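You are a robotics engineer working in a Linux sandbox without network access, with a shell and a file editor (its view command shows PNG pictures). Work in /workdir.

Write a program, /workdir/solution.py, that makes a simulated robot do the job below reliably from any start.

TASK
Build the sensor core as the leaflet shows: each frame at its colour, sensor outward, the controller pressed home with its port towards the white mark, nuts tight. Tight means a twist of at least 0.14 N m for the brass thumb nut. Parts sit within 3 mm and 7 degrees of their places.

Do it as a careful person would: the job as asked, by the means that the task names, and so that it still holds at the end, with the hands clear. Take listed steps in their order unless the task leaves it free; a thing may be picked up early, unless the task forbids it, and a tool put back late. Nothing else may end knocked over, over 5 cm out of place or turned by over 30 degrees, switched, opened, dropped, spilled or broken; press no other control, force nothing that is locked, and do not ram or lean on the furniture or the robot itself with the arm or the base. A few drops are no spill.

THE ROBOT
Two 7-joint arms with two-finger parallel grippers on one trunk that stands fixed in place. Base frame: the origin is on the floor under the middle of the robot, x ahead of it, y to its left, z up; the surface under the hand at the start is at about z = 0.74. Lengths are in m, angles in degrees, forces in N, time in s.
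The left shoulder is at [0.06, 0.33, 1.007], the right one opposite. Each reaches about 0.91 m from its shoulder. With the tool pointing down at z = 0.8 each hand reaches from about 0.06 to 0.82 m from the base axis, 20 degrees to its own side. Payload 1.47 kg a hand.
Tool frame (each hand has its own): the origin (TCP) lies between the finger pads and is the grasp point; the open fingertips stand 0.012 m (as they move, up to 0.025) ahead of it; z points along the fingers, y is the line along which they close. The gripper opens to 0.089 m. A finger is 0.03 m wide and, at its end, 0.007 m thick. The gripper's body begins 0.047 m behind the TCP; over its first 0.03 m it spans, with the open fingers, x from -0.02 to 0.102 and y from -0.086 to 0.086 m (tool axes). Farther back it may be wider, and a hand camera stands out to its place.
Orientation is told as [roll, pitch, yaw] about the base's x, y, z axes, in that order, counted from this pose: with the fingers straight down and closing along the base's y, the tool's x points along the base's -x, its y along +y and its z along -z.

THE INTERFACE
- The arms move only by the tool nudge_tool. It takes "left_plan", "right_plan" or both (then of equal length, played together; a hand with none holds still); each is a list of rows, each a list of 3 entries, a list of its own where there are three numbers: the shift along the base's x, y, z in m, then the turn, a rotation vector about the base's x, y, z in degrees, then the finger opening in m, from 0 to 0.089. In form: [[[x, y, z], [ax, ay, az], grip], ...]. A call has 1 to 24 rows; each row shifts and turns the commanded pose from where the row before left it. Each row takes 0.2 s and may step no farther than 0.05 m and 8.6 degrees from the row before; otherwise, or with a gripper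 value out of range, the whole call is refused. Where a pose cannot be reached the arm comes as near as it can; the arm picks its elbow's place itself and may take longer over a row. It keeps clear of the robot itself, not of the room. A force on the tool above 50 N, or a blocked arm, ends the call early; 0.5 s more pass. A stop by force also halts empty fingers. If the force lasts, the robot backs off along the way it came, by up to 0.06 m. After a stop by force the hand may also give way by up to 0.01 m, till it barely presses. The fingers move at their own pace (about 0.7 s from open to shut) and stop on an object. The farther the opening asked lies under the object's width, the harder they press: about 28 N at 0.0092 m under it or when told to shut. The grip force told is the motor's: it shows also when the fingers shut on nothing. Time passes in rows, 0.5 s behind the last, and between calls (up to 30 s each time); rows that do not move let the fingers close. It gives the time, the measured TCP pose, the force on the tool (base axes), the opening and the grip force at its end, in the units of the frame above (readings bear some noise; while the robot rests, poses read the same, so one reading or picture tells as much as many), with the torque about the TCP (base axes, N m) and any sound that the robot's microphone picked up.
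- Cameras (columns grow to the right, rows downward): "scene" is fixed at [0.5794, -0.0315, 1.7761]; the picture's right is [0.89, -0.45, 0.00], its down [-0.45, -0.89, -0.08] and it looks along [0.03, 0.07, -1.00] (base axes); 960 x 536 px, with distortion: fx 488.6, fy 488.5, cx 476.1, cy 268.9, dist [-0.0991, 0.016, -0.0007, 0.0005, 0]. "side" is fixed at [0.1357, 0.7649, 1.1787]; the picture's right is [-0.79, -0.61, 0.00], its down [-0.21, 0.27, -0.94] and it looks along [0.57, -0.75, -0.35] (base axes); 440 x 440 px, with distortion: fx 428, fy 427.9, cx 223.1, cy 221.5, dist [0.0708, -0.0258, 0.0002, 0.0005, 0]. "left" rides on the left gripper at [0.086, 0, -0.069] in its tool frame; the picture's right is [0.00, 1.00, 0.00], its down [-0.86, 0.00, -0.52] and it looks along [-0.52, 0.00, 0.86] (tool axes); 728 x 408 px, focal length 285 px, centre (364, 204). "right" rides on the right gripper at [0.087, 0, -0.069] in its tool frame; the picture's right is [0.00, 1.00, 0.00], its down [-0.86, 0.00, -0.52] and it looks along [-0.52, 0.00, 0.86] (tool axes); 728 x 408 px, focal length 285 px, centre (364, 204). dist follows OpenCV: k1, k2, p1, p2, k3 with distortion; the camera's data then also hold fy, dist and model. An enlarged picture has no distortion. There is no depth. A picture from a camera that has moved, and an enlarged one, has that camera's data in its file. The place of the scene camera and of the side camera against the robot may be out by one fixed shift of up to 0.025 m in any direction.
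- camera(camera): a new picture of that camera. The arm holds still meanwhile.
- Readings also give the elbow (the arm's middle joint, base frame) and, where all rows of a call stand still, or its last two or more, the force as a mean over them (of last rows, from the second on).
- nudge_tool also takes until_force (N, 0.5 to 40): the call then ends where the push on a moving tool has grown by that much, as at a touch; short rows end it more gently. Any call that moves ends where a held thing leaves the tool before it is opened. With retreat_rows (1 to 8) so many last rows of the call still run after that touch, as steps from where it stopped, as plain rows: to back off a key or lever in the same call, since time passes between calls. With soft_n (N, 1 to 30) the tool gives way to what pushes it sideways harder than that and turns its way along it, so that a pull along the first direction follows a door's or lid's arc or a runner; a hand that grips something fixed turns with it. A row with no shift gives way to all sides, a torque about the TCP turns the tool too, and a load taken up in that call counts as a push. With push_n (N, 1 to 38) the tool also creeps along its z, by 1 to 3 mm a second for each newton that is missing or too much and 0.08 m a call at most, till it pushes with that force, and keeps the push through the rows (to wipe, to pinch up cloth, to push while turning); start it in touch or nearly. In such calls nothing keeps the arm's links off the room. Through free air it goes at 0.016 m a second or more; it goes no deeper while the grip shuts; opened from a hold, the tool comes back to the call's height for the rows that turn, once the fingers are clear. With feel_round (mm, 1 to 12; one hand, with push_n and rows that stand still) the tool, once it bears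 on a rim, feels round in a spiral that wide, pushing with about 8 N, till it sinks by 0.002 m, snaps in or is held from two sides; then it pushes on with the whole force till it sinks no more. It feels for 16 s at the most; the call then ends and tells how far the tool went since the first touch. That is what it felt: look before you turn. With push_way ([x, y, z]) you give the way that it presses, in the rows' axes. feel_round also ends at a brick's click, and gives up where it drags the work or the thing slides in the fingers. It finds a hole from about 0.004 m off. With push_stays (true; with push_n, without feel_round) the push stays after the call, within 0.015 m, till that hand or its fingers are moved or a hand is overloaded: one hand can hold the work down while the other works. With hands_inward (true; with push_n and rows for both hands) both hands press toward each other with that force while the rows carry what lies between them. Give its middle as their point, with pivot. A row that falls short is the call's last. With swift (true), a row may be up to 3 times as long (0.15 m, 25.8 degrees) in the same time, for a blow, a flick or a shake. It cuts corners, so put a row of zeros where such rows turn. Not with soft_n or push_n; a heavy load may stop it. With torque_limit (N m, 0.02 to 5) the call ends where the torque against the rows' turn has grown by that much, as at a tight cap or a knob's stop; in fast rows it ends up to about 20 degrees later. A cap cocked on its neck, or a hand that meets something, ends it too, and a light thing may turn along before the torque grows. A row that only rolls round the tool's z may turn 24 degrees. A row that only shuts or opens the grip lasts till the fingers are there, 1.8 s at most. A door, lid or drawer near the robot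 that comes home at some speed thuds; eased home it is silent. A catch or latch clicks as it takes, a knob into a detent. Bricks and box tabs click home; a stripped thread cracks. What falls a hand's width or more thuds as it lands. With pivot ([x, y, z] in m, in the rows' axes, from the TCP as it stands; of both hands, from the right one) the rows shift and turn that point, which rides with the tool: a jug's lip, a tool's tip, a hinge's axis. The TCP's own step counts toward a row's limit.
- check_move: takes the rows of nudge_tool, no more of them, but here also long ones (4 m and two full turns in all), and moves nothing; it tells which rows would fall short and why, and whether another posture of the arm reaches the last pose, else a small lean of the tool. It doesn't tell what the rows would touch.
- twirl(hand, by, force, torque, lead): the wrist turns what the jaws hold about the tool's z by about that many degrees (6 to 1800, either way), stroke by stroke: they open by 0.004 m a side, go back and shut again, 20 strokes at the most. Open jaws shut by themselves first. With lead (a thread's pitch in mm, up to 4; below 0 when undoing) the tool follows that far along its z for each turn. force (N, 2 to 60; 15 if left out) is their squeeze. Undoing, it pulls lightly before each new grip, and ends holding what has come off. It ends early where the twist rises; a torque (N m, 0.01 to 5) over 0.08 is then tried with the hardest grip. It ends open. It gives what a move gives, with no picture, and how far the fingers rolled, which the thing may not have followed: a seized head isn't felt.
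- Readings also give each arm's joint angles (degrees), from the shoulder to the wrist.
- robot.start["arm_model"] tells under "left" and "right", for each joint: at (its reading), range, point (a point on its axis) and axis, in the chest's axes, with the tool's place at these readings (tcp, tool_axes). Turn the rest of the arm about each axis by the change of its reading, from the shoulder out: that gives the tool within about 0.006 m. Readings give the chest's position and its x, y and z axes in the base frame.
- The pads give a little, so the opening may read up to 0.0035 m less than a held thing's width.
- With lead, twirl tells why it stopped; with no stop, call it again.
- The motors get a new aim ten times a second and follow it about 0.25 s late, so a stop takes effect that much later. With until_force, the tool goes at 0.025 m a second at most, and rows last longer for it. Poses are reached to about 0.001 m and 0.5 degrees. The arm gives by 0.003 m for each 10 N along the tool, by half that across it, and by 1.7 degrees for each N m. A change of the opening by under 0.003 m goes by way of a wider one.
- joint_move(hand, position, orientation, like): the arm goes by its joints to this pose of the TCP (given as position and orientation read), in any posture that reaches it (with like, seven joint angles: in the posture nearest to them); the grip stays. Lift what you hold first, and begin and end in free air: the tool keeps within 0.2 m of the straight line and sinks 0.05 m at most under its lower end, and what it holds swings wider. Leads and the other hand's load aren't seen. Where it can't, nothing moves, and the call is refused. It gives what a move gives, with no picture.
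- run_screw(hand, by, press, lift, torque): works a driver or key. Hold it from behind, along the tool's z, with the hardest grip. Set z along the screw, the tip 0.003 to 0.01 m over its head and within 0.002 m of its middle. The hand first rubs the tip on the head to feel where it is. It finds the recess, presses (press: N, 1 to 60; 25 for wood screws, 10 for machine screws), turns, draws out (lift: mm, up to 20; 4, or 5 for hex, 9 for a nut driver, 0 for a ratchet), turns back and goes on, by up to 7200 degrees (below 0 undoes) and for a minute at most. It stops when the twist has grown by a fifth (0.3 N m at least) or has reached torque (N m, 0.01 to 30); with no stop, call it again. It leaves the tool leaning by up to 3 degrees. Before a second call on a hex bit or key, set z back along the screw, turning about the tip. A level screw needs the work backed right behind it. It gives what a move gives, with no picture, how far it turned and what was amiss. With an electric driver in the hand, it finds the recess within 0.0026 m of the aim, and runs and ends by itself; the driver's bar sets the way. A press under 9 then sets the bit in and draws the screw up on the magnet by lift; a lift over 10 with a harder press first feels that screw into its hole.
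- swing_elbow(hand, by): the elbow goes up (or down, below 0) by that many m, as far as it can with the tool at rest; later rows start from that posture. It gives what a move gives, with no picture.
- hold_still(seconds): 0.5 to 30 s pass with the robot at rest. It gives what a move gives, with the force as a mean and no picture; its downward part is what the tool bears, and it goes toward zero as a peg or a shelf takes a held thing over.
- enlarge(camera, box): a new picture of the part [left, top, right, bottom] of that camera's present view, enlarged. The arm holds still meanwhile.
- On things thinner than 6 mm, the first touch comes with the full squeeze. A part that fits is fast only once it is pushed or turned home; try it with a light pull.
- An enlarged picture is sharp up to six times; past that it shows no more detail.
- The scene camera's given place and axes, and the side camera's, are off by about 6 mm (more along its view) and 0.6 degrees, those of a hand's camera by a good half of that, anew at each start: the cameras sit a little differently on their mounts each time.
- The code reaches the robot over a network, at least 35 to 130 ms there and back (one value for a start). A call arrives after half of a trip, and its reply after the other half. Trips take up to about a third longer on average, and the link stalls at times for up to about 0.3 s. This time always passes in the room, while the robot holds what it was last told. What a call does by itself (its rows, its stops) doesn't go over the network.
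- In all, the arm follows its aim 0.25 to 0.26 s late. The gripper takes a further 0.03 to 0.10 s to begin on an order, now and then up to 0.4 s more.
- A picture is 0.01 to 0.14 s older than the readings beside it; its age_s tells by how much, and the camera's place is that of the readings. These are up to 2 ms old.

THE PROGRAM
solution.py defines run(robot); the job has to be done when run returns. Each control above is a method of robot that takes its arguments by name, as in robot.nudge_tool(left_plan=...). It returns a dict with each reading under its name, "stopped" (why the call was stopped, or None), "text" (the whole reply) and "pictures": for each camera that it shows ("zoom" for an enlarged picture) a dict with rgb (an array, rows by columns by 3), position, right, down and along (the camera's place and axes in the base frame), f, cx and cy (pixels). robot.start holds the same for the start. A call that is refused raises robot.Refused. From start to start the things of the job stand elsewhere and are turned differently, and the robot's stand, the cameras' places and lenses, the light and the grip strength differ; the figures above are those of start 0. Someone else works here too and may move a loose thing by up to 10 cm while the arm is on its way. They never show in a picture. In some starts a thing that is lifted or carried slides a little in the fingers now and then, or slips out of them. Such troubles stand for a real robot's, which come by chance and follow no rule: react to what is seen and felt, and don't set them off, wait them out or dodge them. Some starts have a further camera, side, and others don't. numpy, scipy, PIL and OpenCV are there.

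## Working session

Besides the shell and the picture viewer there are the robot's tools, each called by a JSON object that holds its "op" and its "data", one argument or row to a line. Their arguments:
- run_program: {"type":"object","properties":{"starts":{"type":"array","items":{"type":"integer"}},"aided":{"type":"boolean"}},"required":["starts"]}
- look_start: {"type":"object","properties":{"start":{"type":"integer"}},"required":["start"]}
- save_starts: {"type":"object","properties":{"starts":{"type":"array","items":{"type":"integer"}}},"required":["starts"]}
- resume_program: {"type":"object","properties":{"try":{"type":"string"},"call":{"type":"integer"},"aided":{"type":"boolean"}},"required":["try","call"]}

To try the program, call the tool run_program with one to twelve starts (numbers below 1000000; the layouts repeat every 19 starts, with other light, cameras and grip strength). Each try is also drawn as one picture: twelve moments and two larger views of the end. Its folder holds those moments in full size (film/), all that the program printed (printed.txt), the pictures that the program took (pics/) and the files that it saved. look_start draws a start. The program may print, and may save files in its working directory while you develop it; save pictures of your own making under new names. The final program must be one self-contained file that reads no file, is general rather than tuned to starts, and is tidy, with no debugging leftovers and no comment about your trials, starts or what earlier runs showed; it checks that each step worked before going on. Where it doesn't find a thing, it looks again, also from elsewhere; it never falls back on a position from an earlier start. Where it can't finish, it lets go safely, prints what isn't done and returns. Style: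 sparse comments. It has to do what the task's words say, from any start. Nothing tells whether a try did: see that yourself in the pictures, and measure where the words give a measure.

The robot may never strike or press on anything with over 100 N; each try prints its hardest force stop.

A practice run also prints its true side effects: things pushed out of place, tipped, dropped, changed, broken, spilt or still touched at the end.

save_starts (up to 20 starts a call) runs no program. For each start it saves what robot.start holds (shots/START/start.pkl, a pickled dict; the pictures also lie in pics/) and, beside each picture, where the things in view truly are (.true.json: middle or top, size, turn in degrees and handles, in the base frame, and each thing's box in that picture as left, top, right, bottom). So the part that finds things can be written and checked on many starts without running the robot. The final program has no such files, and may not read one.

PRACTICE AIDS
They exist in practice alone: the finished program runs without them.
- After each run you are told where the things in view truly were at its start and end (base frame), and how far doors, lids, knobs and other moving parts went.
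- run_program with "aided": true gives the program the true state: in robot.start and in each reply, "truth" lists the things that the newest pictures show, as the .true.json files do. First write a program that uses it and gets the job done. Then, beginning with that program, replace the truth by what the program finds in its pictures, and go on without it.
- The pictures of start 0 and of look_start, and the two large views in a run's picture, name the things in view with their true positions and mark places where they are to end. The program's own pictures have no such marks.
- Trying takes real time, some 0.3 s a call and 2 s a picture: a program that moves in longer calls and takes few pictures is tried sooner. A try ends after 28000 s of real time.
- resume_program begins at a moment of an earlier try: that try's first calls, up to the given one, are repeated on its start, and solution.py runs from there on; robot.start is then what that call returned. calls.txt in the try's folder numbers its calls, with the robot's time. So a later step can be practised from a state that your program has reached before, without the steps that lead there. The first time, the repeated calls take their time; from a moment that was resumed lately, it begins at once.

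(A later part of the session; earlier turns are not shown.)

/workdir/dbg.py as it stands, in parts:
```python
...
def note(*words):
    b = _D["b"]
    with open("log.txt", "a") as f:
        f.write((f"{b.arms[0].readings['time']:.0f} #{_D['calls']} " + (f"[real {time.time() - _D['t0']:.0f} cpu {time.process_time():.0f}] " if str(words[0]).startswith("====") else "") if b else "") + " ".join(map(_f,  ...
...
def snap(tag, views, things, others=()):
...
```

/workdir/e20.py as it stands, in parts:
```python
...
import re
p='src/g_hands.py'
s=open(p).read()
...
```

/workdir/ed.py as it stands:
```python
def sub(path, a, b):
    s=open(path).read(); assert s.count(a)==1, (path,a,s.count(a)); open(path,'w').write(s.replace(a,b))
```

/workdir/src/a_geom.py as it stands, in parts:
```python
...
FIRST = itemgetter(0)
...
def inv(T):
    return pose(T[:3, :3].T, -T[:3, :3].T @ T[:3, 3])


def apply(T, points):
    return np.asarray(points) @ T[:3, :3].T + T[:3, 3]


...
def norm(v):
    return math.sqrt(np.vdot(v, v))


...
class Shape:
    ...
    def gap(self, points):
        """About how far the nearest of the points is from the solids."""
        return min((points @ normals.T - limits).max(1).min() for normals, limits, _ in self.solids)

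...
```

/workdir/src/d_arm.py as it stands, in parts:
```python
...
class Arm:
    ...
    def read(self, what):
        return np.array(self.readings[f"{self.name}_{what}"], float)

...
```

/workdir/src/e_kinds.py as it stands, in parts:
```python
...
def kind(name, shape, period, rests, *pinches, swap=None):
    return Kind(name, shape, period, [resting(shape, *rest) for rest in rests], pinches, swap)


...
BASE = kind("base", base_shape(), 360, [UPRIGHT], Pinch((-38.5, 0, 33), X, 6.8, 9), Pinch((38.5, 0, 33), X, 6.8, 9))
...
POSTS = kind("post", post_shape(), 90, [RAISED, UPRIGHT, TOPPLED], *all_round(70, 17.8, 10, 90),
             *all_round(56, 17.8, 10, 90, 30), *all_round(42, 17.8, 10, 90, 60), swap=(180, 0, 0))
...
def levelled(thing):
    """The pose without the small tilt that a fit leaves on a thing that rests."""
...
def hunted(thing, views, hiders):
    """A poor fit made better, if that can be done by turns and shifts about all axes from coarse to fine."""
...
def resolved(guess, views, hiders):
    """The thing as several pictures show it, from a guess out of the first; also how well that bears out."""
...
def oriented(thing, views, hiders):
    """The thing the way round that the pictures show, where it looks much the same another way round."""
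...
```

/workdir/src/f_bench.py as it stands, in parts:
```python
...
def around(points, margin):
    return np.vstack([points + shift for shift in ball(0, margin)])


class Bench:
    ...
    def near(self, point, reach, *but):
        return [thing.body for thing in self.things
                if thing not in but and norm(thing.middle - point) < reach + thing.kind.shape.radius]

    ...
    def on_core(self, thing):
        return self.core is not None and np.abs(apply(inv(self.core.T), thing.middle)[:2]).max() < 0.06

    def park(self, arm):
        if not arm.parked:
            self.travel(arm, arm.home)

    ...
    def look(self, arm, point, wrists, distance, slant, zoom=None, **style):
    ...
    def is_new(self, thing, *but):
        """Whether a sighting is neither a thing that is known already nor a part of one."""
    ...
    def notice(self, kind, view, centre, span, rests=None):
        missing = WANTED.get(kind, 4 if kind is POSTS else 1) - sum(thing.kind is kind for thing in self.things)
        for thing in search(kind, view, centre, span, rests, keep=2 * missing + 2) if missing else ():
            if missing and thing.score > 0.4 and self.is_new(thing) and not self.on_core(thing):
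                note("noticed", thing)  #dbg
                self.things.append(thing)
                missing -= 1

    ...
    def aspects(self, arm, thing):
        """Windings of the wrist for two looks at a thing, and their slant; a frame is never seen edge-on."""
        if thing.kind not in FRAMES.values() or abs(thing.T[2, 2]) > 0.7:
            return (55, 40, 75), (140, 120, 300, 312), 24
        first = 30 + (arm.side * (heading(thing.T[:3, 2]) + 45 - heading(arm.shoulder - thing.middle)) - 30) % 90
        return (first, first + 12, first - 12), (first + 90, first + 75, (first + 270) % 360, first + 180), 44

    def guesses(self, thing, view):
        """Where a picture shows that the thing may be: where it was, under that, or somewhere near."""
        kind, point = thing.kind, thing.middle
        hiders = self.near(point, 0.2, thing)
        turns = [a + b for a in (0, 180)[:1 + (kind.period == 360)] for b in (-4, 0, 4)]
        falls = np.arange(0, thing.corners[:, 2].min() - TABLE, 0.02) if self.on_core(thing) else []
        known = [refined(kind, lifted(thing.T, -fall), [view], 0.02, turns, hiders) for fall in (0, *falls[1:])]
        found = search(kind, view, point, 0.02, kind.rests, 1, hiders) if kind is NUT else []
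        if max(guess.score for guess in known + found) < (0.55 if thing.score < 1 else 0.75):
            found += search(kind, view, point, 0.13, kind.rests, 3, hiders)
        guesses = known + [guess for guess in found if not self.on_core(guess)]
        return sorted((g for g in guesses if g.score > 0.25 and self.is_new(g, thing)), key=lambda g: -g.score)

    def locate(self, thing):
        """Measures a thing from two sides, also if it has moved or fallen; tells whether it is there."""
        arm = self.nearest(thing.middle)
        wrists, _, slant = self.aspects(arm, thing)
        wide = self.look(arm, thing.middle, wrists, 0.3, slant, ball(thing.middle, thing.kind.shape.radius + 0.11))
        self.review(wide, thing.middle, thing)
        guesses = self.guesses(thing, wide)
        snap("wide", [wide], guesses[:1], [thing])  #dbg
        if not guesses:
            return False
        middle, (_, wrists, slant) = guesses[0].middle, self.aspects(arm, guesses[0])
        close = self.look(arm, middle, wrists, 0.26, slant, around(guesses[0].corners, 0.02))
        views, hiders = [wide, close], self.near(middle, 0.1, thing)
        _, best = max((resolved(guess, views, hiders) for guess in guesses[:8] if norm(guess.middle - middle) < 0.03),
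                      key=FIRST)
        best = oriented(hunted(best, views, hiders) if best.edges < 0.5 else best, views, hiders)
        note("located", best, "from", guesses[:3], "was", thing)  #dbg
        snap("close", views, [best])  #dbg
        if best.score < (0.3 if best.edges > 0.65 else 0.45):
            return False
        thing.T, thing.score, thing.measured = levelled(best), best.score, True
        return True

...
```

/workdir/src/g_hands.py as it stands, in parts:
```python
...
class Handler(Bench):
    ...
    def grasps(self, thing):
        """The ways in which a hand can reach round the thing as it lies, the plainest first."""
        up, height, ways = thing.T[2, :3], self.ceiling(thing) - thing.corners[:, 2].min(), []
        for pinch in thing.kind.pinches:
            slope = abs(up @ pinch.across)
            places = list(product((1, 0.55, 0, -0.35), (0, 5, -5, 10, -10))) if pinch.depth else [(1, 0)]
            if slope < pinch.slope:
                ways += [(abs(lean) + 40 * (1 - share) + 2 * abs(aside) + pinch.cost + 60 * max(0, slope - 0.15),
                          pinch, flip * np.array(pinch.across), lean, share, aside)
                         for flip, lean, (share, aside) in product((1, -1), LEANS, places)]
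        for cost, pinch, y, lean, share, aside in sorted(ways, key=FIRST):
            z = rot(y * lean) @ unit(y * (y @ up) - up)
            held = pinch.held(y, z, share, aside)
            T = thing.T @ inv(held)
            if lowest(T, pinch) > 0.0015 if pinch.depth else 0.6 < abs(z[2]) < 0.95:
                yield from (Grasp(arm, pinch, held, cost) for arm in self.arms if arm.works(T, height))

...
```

```bash
cd /workdir && cat src/c_vision.py; cat t35.py; cat dev.py; cat t24.py
```

```text
# ---------------------------------------------------------------- seeing

# hue, its spread, and the depths of colour at which it begins to count and counts in full
HUES = {"red": (28, 22, 0.2, 0.45), "orange": (49, 18, 0.12, 0.3), "yellow": (75, 18, 0.22, 0.45),
        "brass": (81, 23, 0.16, 0.33), "beige": (69, 40, 0.035, 0.075), "green": (160, 47, 0.12, 0.3),
        "blue": (-113, 45, 0.1, 0.3)}


def sample(image, u):
    u = np.ascontiguousarray(u - 0.5, np.float32)
    return cv2.remap(image, u.reshape(-1, u.shape[-2], 2), None, cv2.INTER_LINEAR,
                     borderMode=cv2.BORDER_REPLICATE).reshape(*u.shape[:-1], -1)


def tones(rgb):
    """Lightness and two colour opponents on a log scale, so that shade leaves the colours be."""
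    r, g, b = np.moveaxis(np.log(rgb.astype(np.float32) + 16), -1, 0)
    return np.stack([(r + g + b) / 3, r - g, (r + g) / 2 - b], -1)


def ramp(x, low, high):
    return np.clip((x - low) / (high - low), 0, 1)


def likeness(colour, tone, grey):
    """From 0 to 1: how well the tones go by that name, where the table has that grey."""
    light, a, b = np.moveaxis(tone - grey, -1, 0)
    depth = np.hypot(a, b)
    if colour == "dark":
        return ramp(-light, 0.5, 0.95) * ramp(-depth, -0.8, -0.55)
    if colour == "vivid":
        return ramp(depth, 0.14, 0.3)
    hue, width, low, high = HUES[colour]
    like = ramp(depth, low, high) * np.exp(-(wrap(np.degrees(np.arctan2(b, a)) - hue) / width) ** 4)
    if colour == "beige":
        return like * ramp(-depth, -0.4, -0.25)
    if colour == "brass":
        glare = ramp(tone[..., 0] + tone[..., 2] / 3, 5.5, 5.56) * ramp(light, 0.05, 0.15)
        return np.maximum(like, 0.85 * glare)
    return like


def slopes(image, blur):
    image = cv2.GaussianBlur(image, (0, 0), blur)
    return [cv2.Sobel(image, cv2.CV_32F, *order, scale=1 / 8) for order in ((1, 0), (0, 1))]


class View:
    """A picture with its camera's pose; hiders are the shapes known to stand in the way."""

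    def __init__(self, picture, camera, hiders=()):
        self.rgb, self.f = picture["rgb"], picture["f"]
        self.centre = np.array([picture["cx"], picture["cy"]])
        self.size = np.array(self.rgb.shape[1::-1])
        self.camera, self.hiders, self.levels = camera, list(hiders), {}

    @property
    def eye(self):
        return self.camera[:3, 3]

    @cached_property
    def tones(self):
        return tones(self.rgb)

    @cached_property
    def slopes(self):
        return slopes(self.tones, 0.9)

    def project(self, points):
        local = (points - self.eye) @ self.camera[:3, :3]
        return self.centre + self.f * local[..., :2] / np.maximum(local[..., 2:], 1e-3)

    def inside(self, u, border=4):
        return ((u > border) & (u < self.size - border)).all(-1)

    @cached_property
    def grey(self):
        line = np.linspace(0, 1, 40)
        u = self.project(np.array([[0.3 + 0.5 * a, b - 0.5, TABLE] for a in line for b in line]))
        if self.inside(u).sum() < 200:
            u = np.array(list(product(line, line))) * self.size
        tone = sample(self.tones, u[self.inside(u)][None])[0]
        return np.median(tone[tone[:, 0] >= np.percentile(tone[:, 0], 25)], 0)

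    def colours(self, shape, T, hiders=()):
        """For each of the shape's colour marks in sight: whether it should show, and how well it does."""
        points = apply(T, np.array([p for _, p in shape.marks]))
        u = self.project(points)
        seen = self.inside(u) & shape.telling(apply(inv(T), self.eye))
        for other, where in [*self.hiders, *hiders]:
            seen &= ~other.hides(apply(inv(where), points), apply(inv(where), self.eye), 0)
        tone = sample(self.tones, u[None] + np.array([[-0.7, -0.7], [0.7, 0.7]])[:, None]).mean(0)
        return [(" " not in name, likeness(name.split()[-1], t, self.grey))
                for (name, _), t, ok in zip(shape.marks, tone, seen) if ok]

    def outline(self, shape, T, hiders=(), most=700):
        """Visible edge points, their pixels and normals, and the pixels' motion per metre."""
        points, along = shape.seen(T, self.eye, [*self.hiders, *hiders], most)
        u = self.project(points)
        keep = self.inside(u)
        points, along, u = points[keep], along[keep], u[keep]
        motion = np.stack([self.project(points + e * 1e-5) - u for e in np.eye(3)], -1) * 1e5
        tangent = unit(np.einsum("nij,nj->ni", motion, along))
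        return points, u, np.c_[-tangent[:, 1], tangent[:, 0]], motion

    def match(self, shape, T, reach, hiders=()):
        """For each edge point: its place, its normal, the offset to the picture's edge and a weight."""
        points, u, normal, motion = self.outline(shape, T, hiders)
        if len(points) < 3:
            return np.zeros((0, 3)), np.zeros((0, 3)), np.zeros(0), np.zeros(0)
        pull = np.einsum("ni,nij->nj", normal, motion)
        scale = np.linalg.norm(pull, axis=1)
        span = max(reach * np.median(scale), 1.5)
        steps = np.arange(-np.ceil(span) - 1, np.ceil(span) + 1.1, 0.5)
        tangent = np.c_[normal[:, 1], -normal[:, 0]]
        spots = (u[:, None, None] + steps[:, None] * normal[:, None, None]
                 + np.array([-1.5, 0, 1.5])[:, None, None] * tangent[:, None, None])
        across = sum(sample(g, spots).mean(1) * normal[:, k, None, None] for k, g in enumerate(self.slopes))
        aside = sum(sample(g, spots[:, 1]) * tangent[:, k, None, None] for k, g in enumerate(self.slopes))
        strength = np.linalg.norm(across, axis=-1)
        left, here, right = strength[:, :-2], strength[:, 1:-1], strength[:, 2:]
        peak = (here >= left) & (here > right) & (here > 1.7 * np.linalg.norm(aside, axis=-1)[:, 1:-1])
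        merit = peak * np.sqrt(here) * np.exp(-(steps[1:-1] / span) ** 2)
        pick = np.arange(len(u)), merit.argmax(1)
        bend = np.minimum(left[pick] - 2 * here[pick] + right[pick], -1e-9)
        offset = steps[1:-1][pick[1]] + 0.25 * np.clip((left[pick] - right[pick]) / bend, -1, 1)
        weight = peak[pick] * here[pick] ** 2 / (here[pick] ** 2 + 0.025 ** 2)
        return points, pull / scale[:, None], offset / scale, weight

    def grain(self, shrink):
        """Edge directions as doubled angles, in a picture made smaller."""
        shrink = 1.25 ** max(0, round(np.log(shrink) / np.log(1.25)))
        if shrink not in self.levels:
            small = cv2.resize(self.tones, None, fx=1 / shrink, fy=1 / shrink, interpolation=cv2.INTER_AREA)
            gx, gy = slopes(small, 0.7)
            xx, xy, yy = (gx * gx).sum(-1), (gx * gy).sum(-1), (gy * gy).sum(-1)
            field = np.stack([xx - yy, 2 * xy], -1) / (xx + yy + 0.04 ** 2)[..., None]
            self.levels[shrink] = cv2.GaussianBlur(field, (0, 0), 0.6)
        return self.levels[shrink], shrink


def sweep(shape, poses, views, shifts, step, hiders=(), keep=4):
    """The best few of all the poses under all the shifts, with their scores."""
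    scores = np.zeros((len(poses), len(shifts)))
    for k, T in enumerate(poses):
        count = 0
        for view in views:
            points, u, normal, motion = view.outline(shape, T, hiders, 220)
            if len(points) < 3:
                continue
            field, shrink = view.grain(0.8 * step * view.f / norm(apply(T, shape.middle) - view.eye))
            spots = (u + (shifts @ motion.reshape(-1, 3).T).reshape(len(shifts), -1, 2)) / shrink
            doubled = np.c_[normal[:, 0] ** 2 - normal[:, 1] ** 2, 2 * normal[:, 0] * normal[:, 1]]
            scores[k] += sample(field, spots).reshape(len(shifts), -1) @ doubled.ravel()
            count += len(points)
        scores[k] /= count + 10
    found = []
    for index in np.argsort(-scores, axis=None)[:60 * keep]:
        k, j = divmod(index, len(shifts))
        T = shifted(poses[k], shifts[j])
        if all(np.abs(apply(T, shape.corners) - apply(other, shape.corners)).max() > 3 * step for _, other in found):
            found.append((scores[k, j], T))
            if len(found) == keep:
                break
    return found


def tint(shape, T, views, hiders=()):
    """Near 1 where the colours are as they should be, near 0 where they are not."""
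    marks = np.array([m for view in views for m in view.colours(shape, T, hiders)], float).reshape(-1, 2)
    wanted, like = marks.T
    return (wanted @ like) / (wanted.sum() + 0.3) - ((1 - wanted) @ like) / ((1 - wanted).sum() + 1)


def spots(shape, rest, headings, view, centre, span, keep, step=0.003):
    """The poses within span of the centre at which the picture's colours suit the shape best."""
    border = int((shape.radius + 0.03) / step)
    nx, ny = (np.asarray(span) / step * np.ones(2)).astype(int)
    x, y = np.meshgrid(*(c + np.arange(-n - border, n + border + 1) * step for c, n in zip(centre, (nx, ny))),
                       indexing="ij")
    blurred = cv2.GaussianBlur(view.tones, (0, 0), 0.3 * step * view.f / (view.eye[2] - TABLE))

    @lru_cache
    def plan_view(colour, level):
        u = view.project(np.stack([x, y, np.full_like(x, TABLE + level * step)], -1))
        return (likeness(colour, sample(blurred, u), view.grey) * view.inside(u)).astype(np.float32)

    marks = [(name, apply(rest, p)) for (name, p), telling in zip(shape.marks, shape.telling(rest[2, :3] * 10))
             if telling or " " not in name]
    wanted = np.array([" " not in name for name, _ in marks])
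    weights = np.where(wanted, 1 / wanted.sum(), -1 / max(1, (~wanted).sum()))
    scores = np.zeros((len(headings), 2 * nx + 1, 2 * ny + 1), np.float32)
    for score, angle in zip(scores, headings):
        R = rz(angle)
        for (name, point), weight in zip(marks, weights):
            i, j, level = np.round(R @ point / step).astype(int) + (border, border, 0)
            score += weight * plan_view(name.split()[-1], level)[i:i + 2 * nx + 1, j:j + 2 * ny + 1]
    best, found = scores.max(0), []
    while len(found) < keep and best.max() > 0.15:
        i, j = np.unravel_index(best.argmax(), best.shape)
        place = x[i + border, j + border], y[i + border, j + border], TABLE
        found.append((best[i, j], pose(rz(headings[scores[:, i, j].argmax()]), place) @ rest))
        best[max(0, i - 5):i + 6, max(0, j - 5):j + 6] = 0
    return found


def stitched(pictures, camera):
    """One view out of several enlargements from the same place."""
    f = np.median([p["f"] for p in pictures])
    boxes = [(np.array([[0, 0], p["rgb"].shape[1::-1]]) - (p["cx"], p["cy"])) * f / p["f"] for p in pictures]
    low = np.min(boxes, (0, 1))
    size = tuple((np.max(boxes, (0, 1)) - low).astype(int))
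    whole = np.zeros((*size[::-1], 3), np.uint8) + np.median(pictures[0]["rgb"], (0, 1)).astype(np.uint8)
    for p, box in sorted(zip(pictures, boxes), key=lambda pair: pair[0]["f"]):
        scale = f / p["f"]
        warp = np.c_[np.eye(2) * scale, box[0] - low + (scale - 1) / 2]
        cv2.warpAffine(p["rgb"], warp, size, whole, borderMode=cv2.BORDER_TRANSPARENT)
    return View({"rgb": whole, "f": f, "cx": -low[0], "cy": -low[1]}, camera)


def grid(span, step, first=EX, second=EY):
    line = np.arange(-round(span / step), round(span / step) + 1) * step
    return np.array([a * first + b * second for a in line for b in line if np.hypot(a, b) <= span * 1.1])


def robust_solve(J, offset, weight, reach, stiffness, drift):
    """One weighted least-squares step, held back by a prior from which the estimate is `drift` away."""
    x = np.zeros(J.shape[1])
    for _ in range(5):
        w = weight / (1 + ((offset - J @ x) / max(0.35 * reach, 0.12 * MM)) ** 2) / (0.5 * MM) ** 2
        x = np.linalg.solve((J.T * w) @ J + np.diag(stiffness), (J.T * w) @ offset - stiffness * drift)
    return x


def twist_rows(points, normals, about, axes):
    return np.c_[normals @ axes, np.radians(np.cross(points - about, normals)) @ axes]


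def twisted(T, x, about, axes):
    return shifted(turned(T, axes @ x[3:], about), axes @ x[:3])


def agreement(shape, T, views, hiders=()):
    """The share of the shape's visible edges that the pictures show where they should be."""
    hits = count = 0
    for view in views:
        _, _, offset, weight = view.match(shape, T, 0.5 * MM, hiders)
        pixel = norm(apply(T, shape.middle) - view.eye) / view.f
        hits += (weight * np.exp(-(offset / max(0.4 * MM, 1.3 * pixel)) ** 2)).sum()
        count += len(weight)
    return hits / (count + 5)


def fit(shape, T, views, play, axes=np.eye(3), about=None, hiders=(), reaches=(1.6, 1.0, 0.6, 0.4)):
    """Pulls a pose onto the pictures' edges; play is its spread in mm and degrees along the axes."""
    about = apply(T, shape.middle) if about is None else about
    stiffness = 1 / (np.array(play, float) * [MM, MM, MM, 1, 1, 1]) ** 2
    x, now = np.zeros(6), T
    for reach in np.array(reaches) * MM:
        points, normals, offset, weight = map(np.concatenate, zip(*(v.match(shape, now, reach, hiders) for v in views)))
        J = twist_rows(points, normals, about + axes @ x[:3], axes)
        x = x + robust_solve(J, offset, weight, reach, stiffness, x)
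        now = twisted(T, x, about, axes)
    return agreement(shape, now, views, hiders), now


def sighting(shape, T, view):
    """Matches for a level thing that one picture shows up to 25 mm from where it was expected."""
    middle = apply(T, shape.middle)
    poses = [turned(T, EZ * angle, middle) for angle in (-3, 0, 3)]
    found = sweep(shape, poses, [view], grid(0.025, 0.002), 0.002, keep=3)
    _, there = max((fit(shape, P, [view], (5, 5, 5, 1, 1, 5)) for _, P in found), key=FIRST)
    points = np.repeat(apply(T, shape.corners), 2, 0)
    normals = unit(np.cross(points - view.eye, np.tile(view.camera[:3, :2].T, (len(shape.corners), 1))))
    offset = ((apply(there @ inv(T), points) - points) * normals).sum(1)
    return points, normals, offset, np.ones(len(offset))


def calibrate(shape, T, views):
    """Finds the hand camera's offset on its mount from several views of one level thing."""
    stiffness = 1 / np.array([0.02, 0.02, 2e-5, 0.003, 0.003, 10, 0.005, 0.005, 0.005, 0.6, 0.6, 0.6]) ** 2
    given, about = [v.camera for v in views], apply(T, shape.middle)
    x, now = np.zeros(12), T
    for reach in np.array([6, 2.5, 1.5, 1.0, 0.6, 0.4, 0.4]) * MM:
        rows = []
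        for view in views:
            points, normals, offset, weight = sighting(shape, T, view) if now is T else view.match(shape, now, reach)
            rows.append(np.c_[twist_rows(points, normals, about, np.eye(3)),
                              -twist_rows(points, normals, view.eye, view.camera[:3, :3]), offset, weight])
        rows = np.vstack(rows)
        x = x + robust_solve(rows[:, :12], rows[:, 12], rows[:, 13], reach, stiffness, x)
        now, mount = twisted(T, x[:6], about, np.eye(3)), pose(rot(x[9:]), x[6:9])
        for view, camera in zip(views, given):
            view.camera = camera @ mount
    return mount, now
from dev import *
from dev import _f
import sys,multiprocessing as mp,re
class A: load=None
def job(a):
    f,name=a
    views,things,world=load(f)
    b=Bench.__new__(Bench);b.things=world;b.phantoms=[];b.arms=[A(),A()]
    b.core=next(t for t in world if t.kind is BASE)
    thing=next(t for t in world if t.kind.name.startswith(name));thing.score=1.0
    thing.T=pose(None,(*thing.middle[:2],TABLE))@thing.kind.rests[0]
    t0=time.process_time()
    gs=b.guesses(thing,views[0])
    if not gs: return f"{f[9:-9]} {name} NONE",[]
    middle=gs[0].middle;hiders=b.near(middle,.1,thing)
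    _,best=max((resolved(g,views,hiders) for g in gs[:8] if norm(g.middle-middle)<.03),key=FIRST)
    best=oriented(hunted(best,views,hiders) if best.edges<.5 else best,views,hiders)
    im=draw(views[1],[best.body],size=(270,200));cv2.putText(im,f[14:-9],(2,12),0,.45,(0,255,255))
    return f"{f[9:-9]} {_f(best)} up{_f(best.T[2,:3])} e{best.edges:.2f} {_f(gs[:3])} cpu{time.process_time()-t0:.0f}",[im]
jobs=[]
for s in (3,5,6,8):
    for l in open(f'runs/020_start{s}/log.txt'):
        if 'FLIP' in l: name=l.split()[3]
        m=re.search(r'snap (k\d+_flip)$',l.strip())
        if m and name!='top' and (len(sys.argv)<2 or name in sys.argv[1:]): jobs.append((f'runs/020_start{s}/{m[1]}.pkl',name))
ims=[]
with mp.Pool(2) as p:
    for r,im in p.imap(job,jobs): print(r,flush=True);ims+=im
tile(ims,'v/a.jpg',4)
import glob,pickle,inspect,time
for f in sorted(glob.glob('/workdir/src/[a-y]_*.py')): exec(compile(open(f).read(),f,'exec'))
exec(open('/workdir/dbg.py').read())
def note(*w): print(*map(_f,w))
def snap(*a): pass
np.set_printoptions(suppress=True,linewidth=170,precision=3)
def given(pic,off=0):
    u,_,vt=np.linalg.svd(np.array([pic['right'],pic['down'],pic['along']]).T)
    return pose(u@vt,np.array(pic['position'])-off)
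def draw(view,items,crop=True,scale=1,hiders=(),size=None):
    im=(255*(view.rgb[...,::-1]/255.)**.7).astype(np.uint8);us=[]
    for sh,T in items:
        _,u,n,_=view.outline(sh,T,hiders);us.append(u)
    U=np.vstack(us) if us else np.zeros((0,2))
    x0=y0=0
    if crop and len(U):
        x0,y0=np.maximum(U.min(0)-25,0).astype(int);x1,y1=(U.max(0)+25).astype(int);im=im[y0:y1,x0:x1]
    if size: scale=min(size[0]/im.shape[1],size[1]/im.shape[0])
    im=cv2.resize(im,None,fx=scale,fy=scale,interpolation=cv2.INTER_CUBIC)
    for p in U: cv2.circle(im,tuple((((p-[x0,y0])*scale-.5)*16).astype(int)),16,(255,0,255),-1,cv2.LINE_AA,4)
    return im
def tile(ims,out,cols):
    h=max(i.shape[0] for i in ims);w=max(i.shape[1] for i in ims)
    M=np.zeros((((len(ims)+cols-1)//cols)*h,cols*w,3),np.uint8)
    for k,i in enumerate(ims): M[(k//cols)*h:(k//cols)*h+i.shape[0],(k%cols)*w:(k%cols)*w+i.shape[1]]=i
    cv2.imwrite(out,M)
def show(T): return f"{np.round(T[:3,3]*1e3,2)} yaw {heading(T[:3,0]):.2f} z {np.round(T[:3,2],3)}"
def dims(builder,sets,free,reaches=(1.2,.8,.5,.4,.3),**fixed):
    """sets: list of [T,views,play]; fits named dimensions"""
    par={k:v.default for k,v in inspect.signature(builder).parameters.items()};par.update(fixed);p0=dict(par)
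    for reach in np.array(reaches)*MM:
        sh=builder(**par);D=[(builder(**{**par,k:par[k]+1e-4}).table[:,:3]-sh.table[:,:3])/1e-4 for k in free]
        rows=[];ns=len(sets)
        for i,(T,views,play) in enumerate(sets):
            for v in views:
                P,N,o,w=v.match(sh,T,reach);loc=apply(inv(T),P)
                ix=((loc[:,None]-sh.table[None,:,:3])**2).sum(-1).argmin(1)
                J=np.zeros((len(P),6*ns));J[:,6*i:6*i+6]=twist_rows(P,N,T[:3,3],np.eye(3))
                rows.append(np.c_[J,np.array([((d[ix]@T[:3,:3].T)*N).sum(1) for d in D]).T,o,w])
        rows=np.vstack(rows)
        st=np.r_[np.concatenate([1/(np.array(s[2],float)*[MM,MM,MM,1,1,1])**2 for s in sets]),np.ones(len(free))*.25]
        x=robust_solve(rows[:,:-2],rows[:,-2],rows[:,-1],reach,st,np.r_[np.zeros(6*ns),[par[k]-p0[k] for k in free]])
        for i,s in enumerate(sets): s[0]=twisted(s[0],x[6*i:6*i+6],s[0][:3,3],np.eye(3))
        for k,d in zip(free,x[6*ns:]): par[k]+=d
    print(builder.__name__,{k:round(float(par[k]),2) for k in free})
    return builder(**par),par
def V(d): return View(d,d['camera'].copy())
def multi(pairs,views,reaches=(5,3,2,1.2,.8,.5)):
    """mount calibration from several level things"""
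    n=len(pairs);st=1/np.array([0.02,0.02,0.002,0.5,0.5,10]*n+[.005]*3+[.6]*3)**2
    g=[v.camera for v in views];x=np.zeros(6*n+6);now=[T for _,T in pairs]
    for reach in np.array(reaches)*MM:
        rows=[]
        for i,(sh,T) in enumerate(pairs):
            for v in views:
                P,N,o,w=v.match(sh,now[i],reach,[(pairs[j][0],now[j]) for j in range(n) if j!=i])
                J=np.zeros((len(P),6*n));J[:,6*i:6*i+6]=twist_rows(P,N,T[:3,3],np.eye(3))
                rows.append(np.c_[J,-twist_rows(P,N,v.eye,v.camera[:3,:3]),o,w])
        rows=np.vstack(rows);x=x+robust_solve(rows[:,:-2],rows[:,-2],rows[:,-1],reach,st,x)
        now=[twisted(T,x[6*i:6*i+6],T[:3,3],np.eye(3)) for i,(_,T) in enumerate(pairs)];m=pose(rot(x[-3:]),x[-6:-3])
        for v,c in zip(views,g): v.camera=c@m
    return m,now
from truth import truth
def scene_view(s):
    p=pickle.load(open(f'/workdir/shots/{s}/start.pkl','rb'))['pictures']['scene']
    K=np.array([[p['f'],0,p['cx']-.5],[0,p.get('fy',p['f']),p['cy']-.5],[0,0,1]])
    K2=np.array([[2*p['f'],0,2*p['cx']-.5],[0,2*p['f'],2*p['cy']-.5],[0,0,1]]);h,w=p['rgb'].shape[:2]
    m=cv2.initUndistortRectifyMap(K,np.array(p.get('dist',[0]*5),float),None,K2,(2*w,2*h),cv2.CV_32FC1)
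    return View(dict(rgb=cv2.remap(p['rgb'],*m,cv2.INTER_CUBIC),f=2*p['f'],cx=2*p['cx'],cy=2*p['cy']),given(p))
def true_pose(t):
    c=np.array(t['centre'])*1e3;n=t['name']
    if 'sensor' in n: return n.split()[0],at(*c,t['yaw'])@pose(rot(EX*90))
    k={'core base':'base','black corner post':'post','orange battery pack':'battery','drive motor':'motor','green deck board':'deck','top frame':'top','brass thumb nut':'nut'}[n]
    return k,at(c[0],c[1],t['foot_top_z'][0]*1e3,t['yaw'])
def load(path):
    """views, things, world of a snap"""
    d=pickle.load(open(path,'rb'));views=[]
    for v in d['views']:
        hid=[]
        for solids,T in v['hiders']:
            s=Shape();s.solids=solids;hid.append((s,T))
        views.append(View(dict(rgb=cv2.imdecode(v['jpg'],1),f=v['f'],cx=v['cx'],cy=v['cy']),v['camera'],hid))
    K={k.name:k for k in [BASE,BATTERY,MOTOR,DECK,CONTROLLER,POSTS,TOP,NUT,STAND,RACK,*FRAMES.values()]}
    return views,[Thing(K[n],T) for n,T in d['things']],[Thing(K[n],T,0.6,m,s) for n,T,s,m in d['world']]
import json
def pic(path):
    d=json.load(open(path.replace('.png','.json')));d['rgb']=cv2.imread(path)[...,::-1].copy()
    return View(d,given(d))
def anchor(view,shape,T,hiders=()):
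    """corrects a view's camera so that the shape is at T"""
    _,P,_,_=None,None,None,None
    mid=apply(T,shape.middle)
    f=sweep(shape,[turned(T,EZ*a,mid) for a in(-2,0,2)],[view],grid(.03,.0015),.0015,hiders,keep=3)
    s,P=max((fit(shape,P,[view],(9,9,9,2,2,2),hiders=hiders,reaches=(2.5,1.6,1,.6,.4,.3)) for _,P in f),key=lambda f:f[0])
    view.camera=T@inv(P)@view.camera
    return s
def ortho(view,T,x0,x1,y0,y1,z,ppm=12):
    x,y=np.meshgrid(np.arange(x0,x1,1/ppm),np.arange(y1,y0,-1/ppm))
    u=view.project(apply(T,np.stack([x,y,np.full_like(x,z)],-1)*MM))
    im=cv2.remap(view.rgb,(u-.5).astype(np.float32),None,cv2.INTER_CUBIC)
    im=(255*(im[...,::-1]/255.)**.55).astype(np.uint8)
    for a in range(int(np.ceil(x0/5))*5,int(x1),5):
        c=int((a-x0)*ppm);cv2.line(im,(c,0),(c,8),(0,255,255));cv2.putText(im,str(a),(c-8,20),0,.35,(0,255,255))
    for a in range(int(np.ceil(y0/5))*5,int(y1),5):
        c=int((y1-a)*ppm);cv2.line(im,(0,c),(8,c),(0,255,255));cv2.putText(im,str(a),(10,c+4),0,.35,(0,255,255))
    return im
from dev import *
from dev import _f
import sys,multiprocessing as mp
class A: load=None
def job(f):
    views,things,world=load(f)
    old=things[0];b=Bench.__new__(Bench);b.things=world;b.phantoms=[];b.arms=[A(),A()]
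    b.core=next(t for t in world if t.kind is BASE)
    c=[t for t in world if t.kind is old.kind and not t.seated]
    thing=min(c,key=lambda t:norm(t.middle-old.middle))
    t0=time.process_time()
    gs=b.guesses(thing,views[0])
    if not gs: return f"{f[9:-10]} NONE old {_f(old)}"
    middle=gs[0].middle;hiders=b.near(middle,.1,thing)
    _,best=max((resolved(g,views,hiders) for g in gs[:8] if norm(g.middle-middle)<.03),key=FIRST)
    best=oriented(best,views,hiders);T=levelled(best)
    d=norm(best.middle-old.middle)*1e3;tilt=between(T[:3,2],old.T[:3,2]);turn=abs(wrap(heading(T[:3,0])-heading(old.T[:3,0]),old.kind.period))
    flag='**' if d>1 or tilt>4 or turn>2 or best.score<.5 else ''
    return f"{flag} {f[9:-10]} {_f(best)} e{best.edges:.2f} old {_f(old.T)} d{d:.1f} tilt{tilt:.0f} turn{turn:.0f} cpu{time.process_time()-t0:.1f}"
fs=sorted(glob.glob(f'runs/{sys.argv[1]}_start*/k*_close.pkl'))
with mp.Pool(2) as p:
    for r in p.imap(job,fs): print(r,flush=True)
```

```bash
cd /workdir && cp -r src src_021pre && cat > e24.py <<'EOF'
from ed import sub
sub('src/g_hands.py','''            places = list(product((1, 0.55, 0, -0.35), (0, 5, -5, 10, -10))) if pinch.depth else [(1, 0)]
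''','''            shares = (1, 0.55, 0, -0.35) if thing.kind is POSTS else (1, 0.55, 0)
            places = list(product(shares, (0, 5, -5, 10, -10))) if pinch.depth else [(1, 0)]
''')
sub('src/f_bench.py','''        guesses = known + [guess for guess in found if not self.on_core(guess)]
''','''        guesses = known + [guess for guess in found if self.off_core(guess)]
''')
sub('src/f_bench.py','''            if missing and thing.score > 0.4 and self.is_new(thing) and not self.on_core(thing):''',
'''            if missing and thing.score > 0.4 and self.is_new(thing) and self.off_core(thing):''')
sub('src/f_bench.py','''    def park(self, arm):
''','''    def off_core(self, thing):
        """Whether a thing seen on the table has room there beside the base."""
        inner = thing.middle + 0.6 * (apply(thing.T, thing.kind.shape.skin) - thing.middle)
        return self.core is None or not self.on_core(thing) and BASE.shape.gap(apply(inv(self.core.T), inner)) > -0.002

    def park(self, arm):
''')
sub('src/f_bench.py','''    def locate(self, thing):
''','''    def examine(self, arm, thing, wide, guesses):
        """The best of some guesses at one spot, by a second look from another side."""
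        middle, (_, wrists, slant) = guesses[0].middle, self.aspects(arm, guesses[0])
        close = self.look(arm, middle, wrists, 0.26, slant, around(guesses[0].corners, 0.02))
        views, hiders = [wide, close], self.near(middle, 0.1, thing)
        _, best = max((resolved(guess, views, hiders) for guess in guesses[:8]), key=FIRST)
        best = oriented(hunted(best, views, hiders) if best.edges < 0.5 else best, views, hiders)
        note("located", best, round(best.edges, 2), "from", guesses[:3], "was", thing)  #dbg
        snap("close", views, [best])  #dbg
        return best

    def locate(self, thing):
''')
a=open('src/f_bench.py').read()
i=a.index('        guesses = self.guesses(thing, wide)\n');j=a.index('        thing.T, thing.score, thing.measured = levelled(best)')
a=a[:i]+'''        guesses, found = self.guesses(thing, wide), []
        snap("wide", [wide], guesses[:1], [thing])  #dbg
        while guesses and len(found) < 3 and all(option.edges < 0.6 for option in found):
            here = [guess for guess in guesses if norm(guess.middle - guesses[0].middle) < 0.03]
            guesses = [guess for guess in guesses if guess not in here]
            found.append(self.examine(arm, thing, wide, here))
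        best = max(found, key=merit, default=None)
        if best is None or best.score < (0.3 if best.edges > 0.65 else 0.45):
            return False
'''+a[j:]
open('src/f_bench.py','w').write(a)
EOF
python3 e24.py && sed -n 1,221p src/b_models.py
```

```text
# ---------------------------------------------------------------- the parts, in mm

FLOOR, PLATE, ROD, ROD_TIP, SUPPORT, POST = 7.7, 8.5, 47.0, 106.0, 40.3, 84.0
SLOTS = (-66, -22, 22, 66)
SIDES = {"yellow": 0, "green": 90, "blue": 180, "red": 270}


def base_shape():
    s = Shape(2.5)
    s.solid(rect(-62, 62, -62, 62), 0, PLATE - 0.2)
    for strip in quarters([[59.9, 29.9], [51.3, 29.9], [51.3, -29.9], [59.9, -29.9]]):
        s.paint(strip, PLATE, closed=False)
    for colour, spots in zip(SIDES, quarters([[56.5, -22], [56.5, 0], [56.5, 22]])):
        s.mark(colour, spots, PLATE)
    for x, y in quarters([ROD, ROD]):
        s.prism(circle(x, y, 2.8), PLATE, 93, "--")
        s.prism(circle(x, y, 3.0), 94, ROD_TIP - 2, "--")
    s.walls(rect(-32.2, 32.2, -33.7, -4.3), PLATE, PLATE + 3.3, hole=True)
    s.walls(np.array([[-35, -19], [-35, -36], [35, -36], [35, -19]]), PLATE, PLATE + 3.3, closed=False)
    s.walls(circle(0, 19.5, 18.25), PLATE, PLATE + 3.3, hole=True)
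    s.walls(circle(0, 19.5, 20.3), PLATE, PLATE + 3.3)
    for x, y in ((38.5, 11), (-38.5, 0)):
        s.prism(rect(x - 3.4, x + 3.4, -17.9, 17.9), PLATE, SUPPORT, "-a")
        s.prism(circle(x, y, 1.9), SUPPORT, 46, "--")
    for bracket in quarters([[40.1, 60.4], [40.1, 56.6], [56.6, 56.6], [56.6, 40.1], [60.4, 40.1]]):
        s.walls(bracket, PLATE, PLATE + 3.9, closed=False)
    return s


def battery_shape():
    s = Shape()
    s.prism(rect(-31.2, 31.2, -13.7, 13.7, 3.2), 2.7, 13.6, "--")
    s.solid(rect(-28.5, 28.5, -11, 11), 0, 16.3)
    s.rolled(28.5, 11, 2.7, 13.6, 1)
    s.rolled(28.5, 11, 2.7, 2.7, -1)
    s.paint(rect(7.5, 26.6, -10.7, 10.7), 16.3)
    s.mark("orange", [*rect(-24, -12, -7, 7), *rect(-6, 2, -7, 7)], 16.3)
    s.mark("orange", [*rect(-20, 20, -12.6, 12.6), (-30, 0)], 15.5)
    s.mark("not orange", rect(12, 22, -6, 6), 16.3)
    s.mark("not orange", [*rect(-18, 18, -23, 23), (-41, 0), (41, 0)], 8)
    s.mark("orange", [*rect(-22, 22, -6, 6), *rect(-10, 14, -4, 4)], -0.8)
    s.mark("orange", [*rect(-26, 26, -14, 14), *rect(-31.6, 31.6, -5, 5)], 8)
    for z in (-10, 26):
        s.mark("not orange", [(-15, 0), (15, 0)], z)
    return s


def motor_shape():
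    s = Shape(1.5)
    s.prism(circle(0, 0, 17.4), 0, 18)
    s.solid(rect(-12.5, 12.5, -12.5, 12.5), 22.6, 24.2)
    for i in (-1, 1):
        s.prism(rect(*sorted((i * 7.3, i * 13.1)), -5.05, 5.05), 24.2, 27.6, "-a")
        s.paint(circle(0, i * 9.6, 3.2), 24.7)
        s.mark("not dark", [(i * 10.2, -2), (i * 10.2, 2)], 27.6)
        for j in (-1, 1):
            ear = [(i * 11.9, j * 11.5) + 4.7 * towards(heading((i, j)) + a)[:2] for a in range(-90, 91, 20)]
            s.paint(np.array(ear), 24.2, closed=False)
            s.solid(circle(i * 11.9, j * 11.5, 4.6), 22.6, 24.2)
    s.mark("dark", [*rect(-8, 8, -10, 10), *rect(-3, 3, -3, 3)], 24.2)
    s.mark("dark", quarters([15, 0]), 18)
    s.mark("not dark", quarters([26, 0]) + quarters([20, 20]), 12)
    s.mark("dark", quarters([10, 0]), -0.8)
    s.mark("dark", quarters([18.2, 0]) + quarters([12.9, 12.9]), 6)
    s.mark("not dark", [(-6, 0), (6, 0)], -10)
    return s


def deck_shape():
    s = Shape()
    s.prism(rect(-43, 43, -22, 22, 2), 0, 1.6, "--")
    for outline in (rect(-43, 43, -22, 22, 2), circle(38.6, 11, 2.35), circle(-38.6, 0, 2.35)):
        s.paint(outline, 1.6)
        s.paint(outline, 0, -EZ)
    s.paint(np.array([[42.3, 5.6], [28.3, 5.6], [28.3, -20.4], [42.3, -20.4]]), 1.6, closed=False)
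    s.prism(rect(-20, 20, 11, 14.5), 1.6, 10.1)
    s.prism(rect(-20, 20, -14.5, -11), 1.6, 10.1)
    s.mark("green", [*rect(-37, -28, -15, 15), (-33, 8), (-33, -8), (0, 0), (31, 17), (-12, 19), (12, -19)], 1.6)
    s.mark("green", [*rect(-33, 33, -14, 0), *rect(-12, 12, -13, 13)], -0.8)
    s.mark("not green", rect(32, 38, -15, 0), 1.6)
    s.mark("not green", [*rect(-25, 25, -30, 30), (-51, 0), (51, 0)], 1.6)
    return s


def controller_shape():
    s = Shape(1.5)
    s.prism(rect(-25.9, 25.9, -14.55, 14.55, 2), 8, 9.6)
    s.prism(rect(-18.5, -1.15, -7.85, 7.85), 9.6, 12.7, "-a")
    s.prism(rect(20.4, 26.4, -3.9, 3.9), 9.6, 12.2, "-a")
    for i in (-1, 1):
        s.solid(rect(-19, 19, i * 12.7 - 1.2, i * 12.7 + 1.2), 0, 8)
        for j in (-1, 1):
            s.paint(circle(i * 23.2, j * 11.85, 1.4), 9.6)
            s.paint(circle(i * 23.2, j * 11.85, 1.4), 8, -EZ)
    s.mark("dark", [*rect(3, 10, -8, 8), *rect(-22.5, 15, -5, 5), (6, 0), (12, 0)], 9.6)
    s.mark("dark", [*rect(-14, -6, -4, 4), *rect(6, 20, -4, 4)], 7.2)
    s.mark("not dark", rect(-14, -6, -4, 4), 12.7)
    s.mark("not dark", [*rect(-15, 15, -23, 23), (-34, 0), (34, 0)], 5)
    return s


def post_shape():
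    s = Shape(1.2)
    s.solid(rect(-8.9, 8.9, -8.9, 8.9), 0, POST)
    for z, face in ((POST, EZ), (0, -EZ)):
        s.paint(circle(0, 0, 3.3), z, face)
        for notch in quarters([[8.9, -1.5], [4.9, -1.5], [4.9, 1.5], [8.9, 1.5]]):
            s.paint(notch, z, face, closed=False)
        for k, i in product(range(4), (-1, 1)):
            R = rz(90 * k)
            s.edge(R @ [8.9, i * 1.8, z], R @ [8.9, i * 8.1, z], face, R @ EX)
    s.step = 3.5
    s.walls(rect(-8.9, 8.9, -8.9, 8.9, 0.8), 0, POST, "--")
    for z in (8, 30, 54, 76):
        s.mark("dark", quarters([9.4, 0]), z)
    s.mark("not dark", quarters([21, 0]), -2)
    s.mark("not dark", quarters([21, 0]), POST + 2)
    return s


def frame_shape(colour):
    """Lies in the xy plane, its top towards y and its sensor towards z."""
    s = Shape(2.5)
    s.walls(np.vstack(quarters([[41.5, -26.5], [41.5, 26.5]])), -1, 1, "aa")
    corner = [[41.5, 26.5], [26.5, 41.5], [25.5, 33.2], [33.2, 25.5]]
    for block in [*quarters(rect(33.2, 41.5, -26.5, 26.5)), *quarters(corner), rect(-14.9, 14.9, -11.9, 11.9)]:
        s.solid(block, -1, 1)
    for z, face in ((1, EZ), (-1, -EZ)):
        for line in ([[33.2, -22], [33.2, 22]], [[19.65, 16], [27.65, 24]], [[16, 19.65], [24, 27.65]]):
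            for copy in quarters(line):
                s.paint(copy, z, face, closed=False)
        for i in (-1, 1):
            s.edge([i * 14.9, -10, z], [i * 14.9, 10, z], face)
            s.edge([-9, i * 11.9, z], [9, i * 11.9, z], face)
        s.mark(colour, np.vstack(quarters([[37.3, -18], [37.3, 18]])), z * 1.4 - 0.4)
    s.mark(colour, rect(-7, 7, -4, 4), -1.8)
    s.mark("not " + colour, rect(-7, 7, -4, 4), 2.7)
    s.step = 1.5
    s.prism(rect(-12.7, 12.7, -8.7, 8.7, 2.5), 1, 2.7, "-a")
    return s


def top_shape():
    s = Shape(2.5)
    for line in ([[51.5, -34], [51.5, 34]], [[42.7, -32], [42.7, 32]], [[56.9, 39], [56.9, 54.9]],
                 [[54.9, 56.9], [39, 56.9]], [[22.7, 19], [37.7, 34]], [[19, 22.7], [34, 37.7]]):
        for copy in quarters(line):
            s.paint(copy, 3, closed=False)
    for x, y in quarters([ROD, ROD]):
        s.paint(circle(x, y, 3.55), 3)
    for block in quarters(rect(42.7, 51.5, -37, 37)) + quarters(rect(37, 56.9, 37, 56.9)):
        s.solid(block, 0, 3)
    s.prism(circle(0, 0, 21.8), 3, 5.8)
    s.prism(circle(0, 0, 11), 5.8, 29.1, "-o")
    s.mark("dark", quarters([17, 0]) + quarters([12, 12]), 5.8)
    s.mark("dark", quarters([5, 5]), 29.1)
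    s.mark("not dark", quarters([33, 0]) + quarters([24, 24]), 3)
    return s


def nut_shape():
    s = Shape(1.5)
    s.prism(circle(0, 0, 11), 3.3, 12.2)
    s.prism(circle(0, 0, 7), 0, 2.7, "a-")
    s.paint(circle(0, 0, 3.65), 12.8)
    s.paint(circle(0, 0, 3.65), 0, -EZ)
    s.mark("brass", quarters([8, 0]) + quarters([5, 5]), 12.8)
    s.mark("brass", quarters([9, 0]) + quarters([6.5, 6.5]), 2.4)
    s.mark("not brass", quarters([18, 0]) + quarters([13, 13]), 7)
    return s


def collar_shape():
    """The ring that shows only on a nut that lies upside down."""
    s = Shape(1)
    s.paint(circle(0, 0, 7), 0, -EZ)
    s.solids = nut_shape().solids
    return s


def stand_shape():
    s = Shape(4)
    s.prism(rect(-52, 52, -96, 96), 0, 8, "oa")
    for y in (-72, -24, 24, 72):
        s.prism(circle(-24, y, 2.4), 8, 14, "--")
        s.mark("dark", [(24, y)], 30)
        s.mark("dark", [(24, y)], 80)
    s.mark("beige", [(x, y) for x in (-45, -2, 45) for y in (-89, -48, 0, 48, 89)], 8)
    s.mark("not beige", [*rect(-64, 64, -60, 60), *rect(-30, 30, -108, 108)], 4)
    return s


def rack_shape():
    s = Shape(4)
    s.prism(rect(-50, 50, -88, 88), 0, 22, "aa")
    s.mark("beige", [(x, y) for x in (-43, 43) for y in (-82, -44, 0, 44, 82)], 22)
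    s.mark("not beige", [*rect(-66, 66, -60, 60), *rect(-30, 30, -105, 105)], 10)
    for y in SLOTS:
        s.paint(rect(-42.3, 42.3, y - 1.3, y + 1.3), 22)
        s.mark("vivid", [(-15, y - 1), (15, y - 1)], 83)
    return s


@lru_cache
def hand_shape(gap):
    """The gripper in its tool frame, open by a whole number of millimetres."""
    s, inner, tip = Shape(), gap / 2, fingertip(gap * MM) / MM
    for i in (-1, 1):
        for half, thick, back, front in ((15, 6.5, 10, 0), (15, 12.5, 41, 10), (9, 21, 65, 36)):
            s.solid(rect(-half, half, *sorted((i * inner, i * (inner + thick)))), tip - back, tip - front)
    s.solid(rect(-8, 8, -54 - 0.4 * gap, 54 + 0.4 * gap), -77, -37)
    s.solid(rect(-21, 21, -46, 46), -77, -47)
    s.solid(rect(-40, 40, -50, 50, 20), -200, -77)
    s.solid(rect(20, 106, -16, 16), -115, -66)
    return s


def fingertip(gap):
    """How far the fingertips stand ahead of the TCP."""
    return np.interp(gap / MM, (30, 45, 60, 75, 89), (25, 23.5, 21, 17, 12)) * MM
```

```bash
cd /workdir && ./mk && time python3 t35.py 2>&1 | cut -c1-260
```

```text
start3/k009 <battery (423.4,-36.3,755.9|-40.9 t177.0) s0.81> up[-0.02 -0.05 -1.00] e0.81 [<battery (423.7,-35.9,756.3|140.2 t180.0) s0.78> <battery (400.0,-15.9,771.2|-90.3 t90.0) s0.57> <battery (423.6,-36.0,740.0|-39.9) s0.56>] cpu10
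start3/k014 <motor (582.3,-107.2,757.4|-87.6 t90.2) s0.54> up[-1.00 -0.00 -0.00] e0.40 [<motor (584.7,-108.1,757.4|39.6 t90.0) s0.58> <motor (552.8,7.3,757.4|150.5 t90.0) s0.57> <motor (557.1,14.9,767.6|167.1 t180.0) s0.57>] cpu11
start3/k019 <controller (356.9,-172.7,751.5|-153.7 t80.0) s0.67> up[0.02 -0.98 0.17] e0.52 [<controller (355.9,-172.4,753.7|-153.4 t80.0) s0.67> <controller (356.0,-172.4,753.7|-153.5 t80.0) s0.67> <controller (407.0,-55.7,753.7|138.6 t80.0) s0.61>] cpu5
start3/k024 <deck (680.1,2.8,749.2|-89.8 t179.1) s0.92> up[-0.00 -0.02 -1.00] e0.87 [<deck (679.7,2.8,750.1|-89.8 t180.0) s0.93> <deck (679.7,9.4,750.1|90.1 t180.0) s0.64> <deck (679.2,3.0,750.0|90.1) s0.54>] cpu11
start5/k009 <battery (352.5,-26.4,754.9|42.1 t176.9) s0.80> up[0.02 0.05 -1.00] e0.78 [<battery (352.4,-26.6,756.3|-138.6 t180.0) s0.73> <battery (348.9,-19.5,753.7|-138.5 t90.0) s0.72> <battery (345.5,-22.5,753.7|42.5 t90.0) s0.68>] cpu9
start6/k018 <motor (348.8,55.9,766.3|62.4 t177.4) s0.72> up[0.03 -0.04 -1.00] e0.69 [<motor (348.1,56.1,767.6|63.1 t180.0) s0.71> <motor (341.6,53.9,757.4|101.0 t90.0) s0.47> <motor (341.6,53.9,757.4|-168.7 t90.0) s0.45>] cpu5
start6/k023 <battery (415.1,-13.6,752.8|123.0 t91.2) s0.57> up[0.01 1.00 -0.02] e0.69 [<battery (414.8,-13.7,753.7|-56.8 t90.0) s0.62> <battery (414.8,-13.7,753.7|123.2 t90.0) s0.61> <battery (423.0,-13.6,756.3|-56.9 t180.0) s0.48>] cpu9
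start6/k028 <deck (353.0,-73.0,740.1|-140.6 t0.6) s0.92> up[0.01 -0.01 1.00] e0.88 [<deck (353.0,-72.9,740.0|-140.5) s0.92> <deck (349.7,-71.1,750.0|-141.1) s0.68> <deck (348.1,-72.6,750.1|-140.5 t180.0) s0.63>] cpu11
start8/k009 <controller (502.1,38.3,752.5|-133.1 t76.8) s0.58> up[0.02 0.97 0.23] e0.53 [<controller (507.4,42.6,753.7|-133.6 t80.0) s0.77> <controller (630.6,81.7,752.7|-28.8 t180.0) s0.73> <controller (591.5,-47.4,753.7|-43.1 t80.0) s0.56>] cpu7
start8/k014 <deck (384.4,-206.9,750.0|-126.2 t177.9) s0.93> up[0.01 -0.04 -1.00] e0.88 [<deck (384.5,-207.1,750.1|-126.2 t180.0) s0.89> <deck (380.4,-212.5,750.1|-126.7 t180.0) s0.64> <deck (383.8,-206.7,750.0|53.6) s0.54>] cpu14
start8/k019 <motor (367.5,186.6,756.9|123.8 t90.2) s0.60> up[0.02 1.00 -0.00] e0.59 [<motor (367.3,186.2,757.4|122.7 t90.0) s0.68> <motor (372.7,189.5,767.6|104.8 t180.0) s0.64> <motor (367.3,186.3,757.4|40.8 t90.0) s0.59>] cpu8
start8/k029 <battery (681.7,-32.4,771.0|-79.4 t89.8) s0.83> up[-1.00 0.00 0.00] e0.75 [<battery (681.9,-32.5,771.2|-136.9 t90.0) s0.82> <battery (681.9,-32.5,771.2|-136.9 t90.0) s0.82> <battery (681.9,-32.5,771.2|40.8 t90.0) s0.81>] cpu9
real	1m3.213s
user	1m52.021s
sys	0m0.724s
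```

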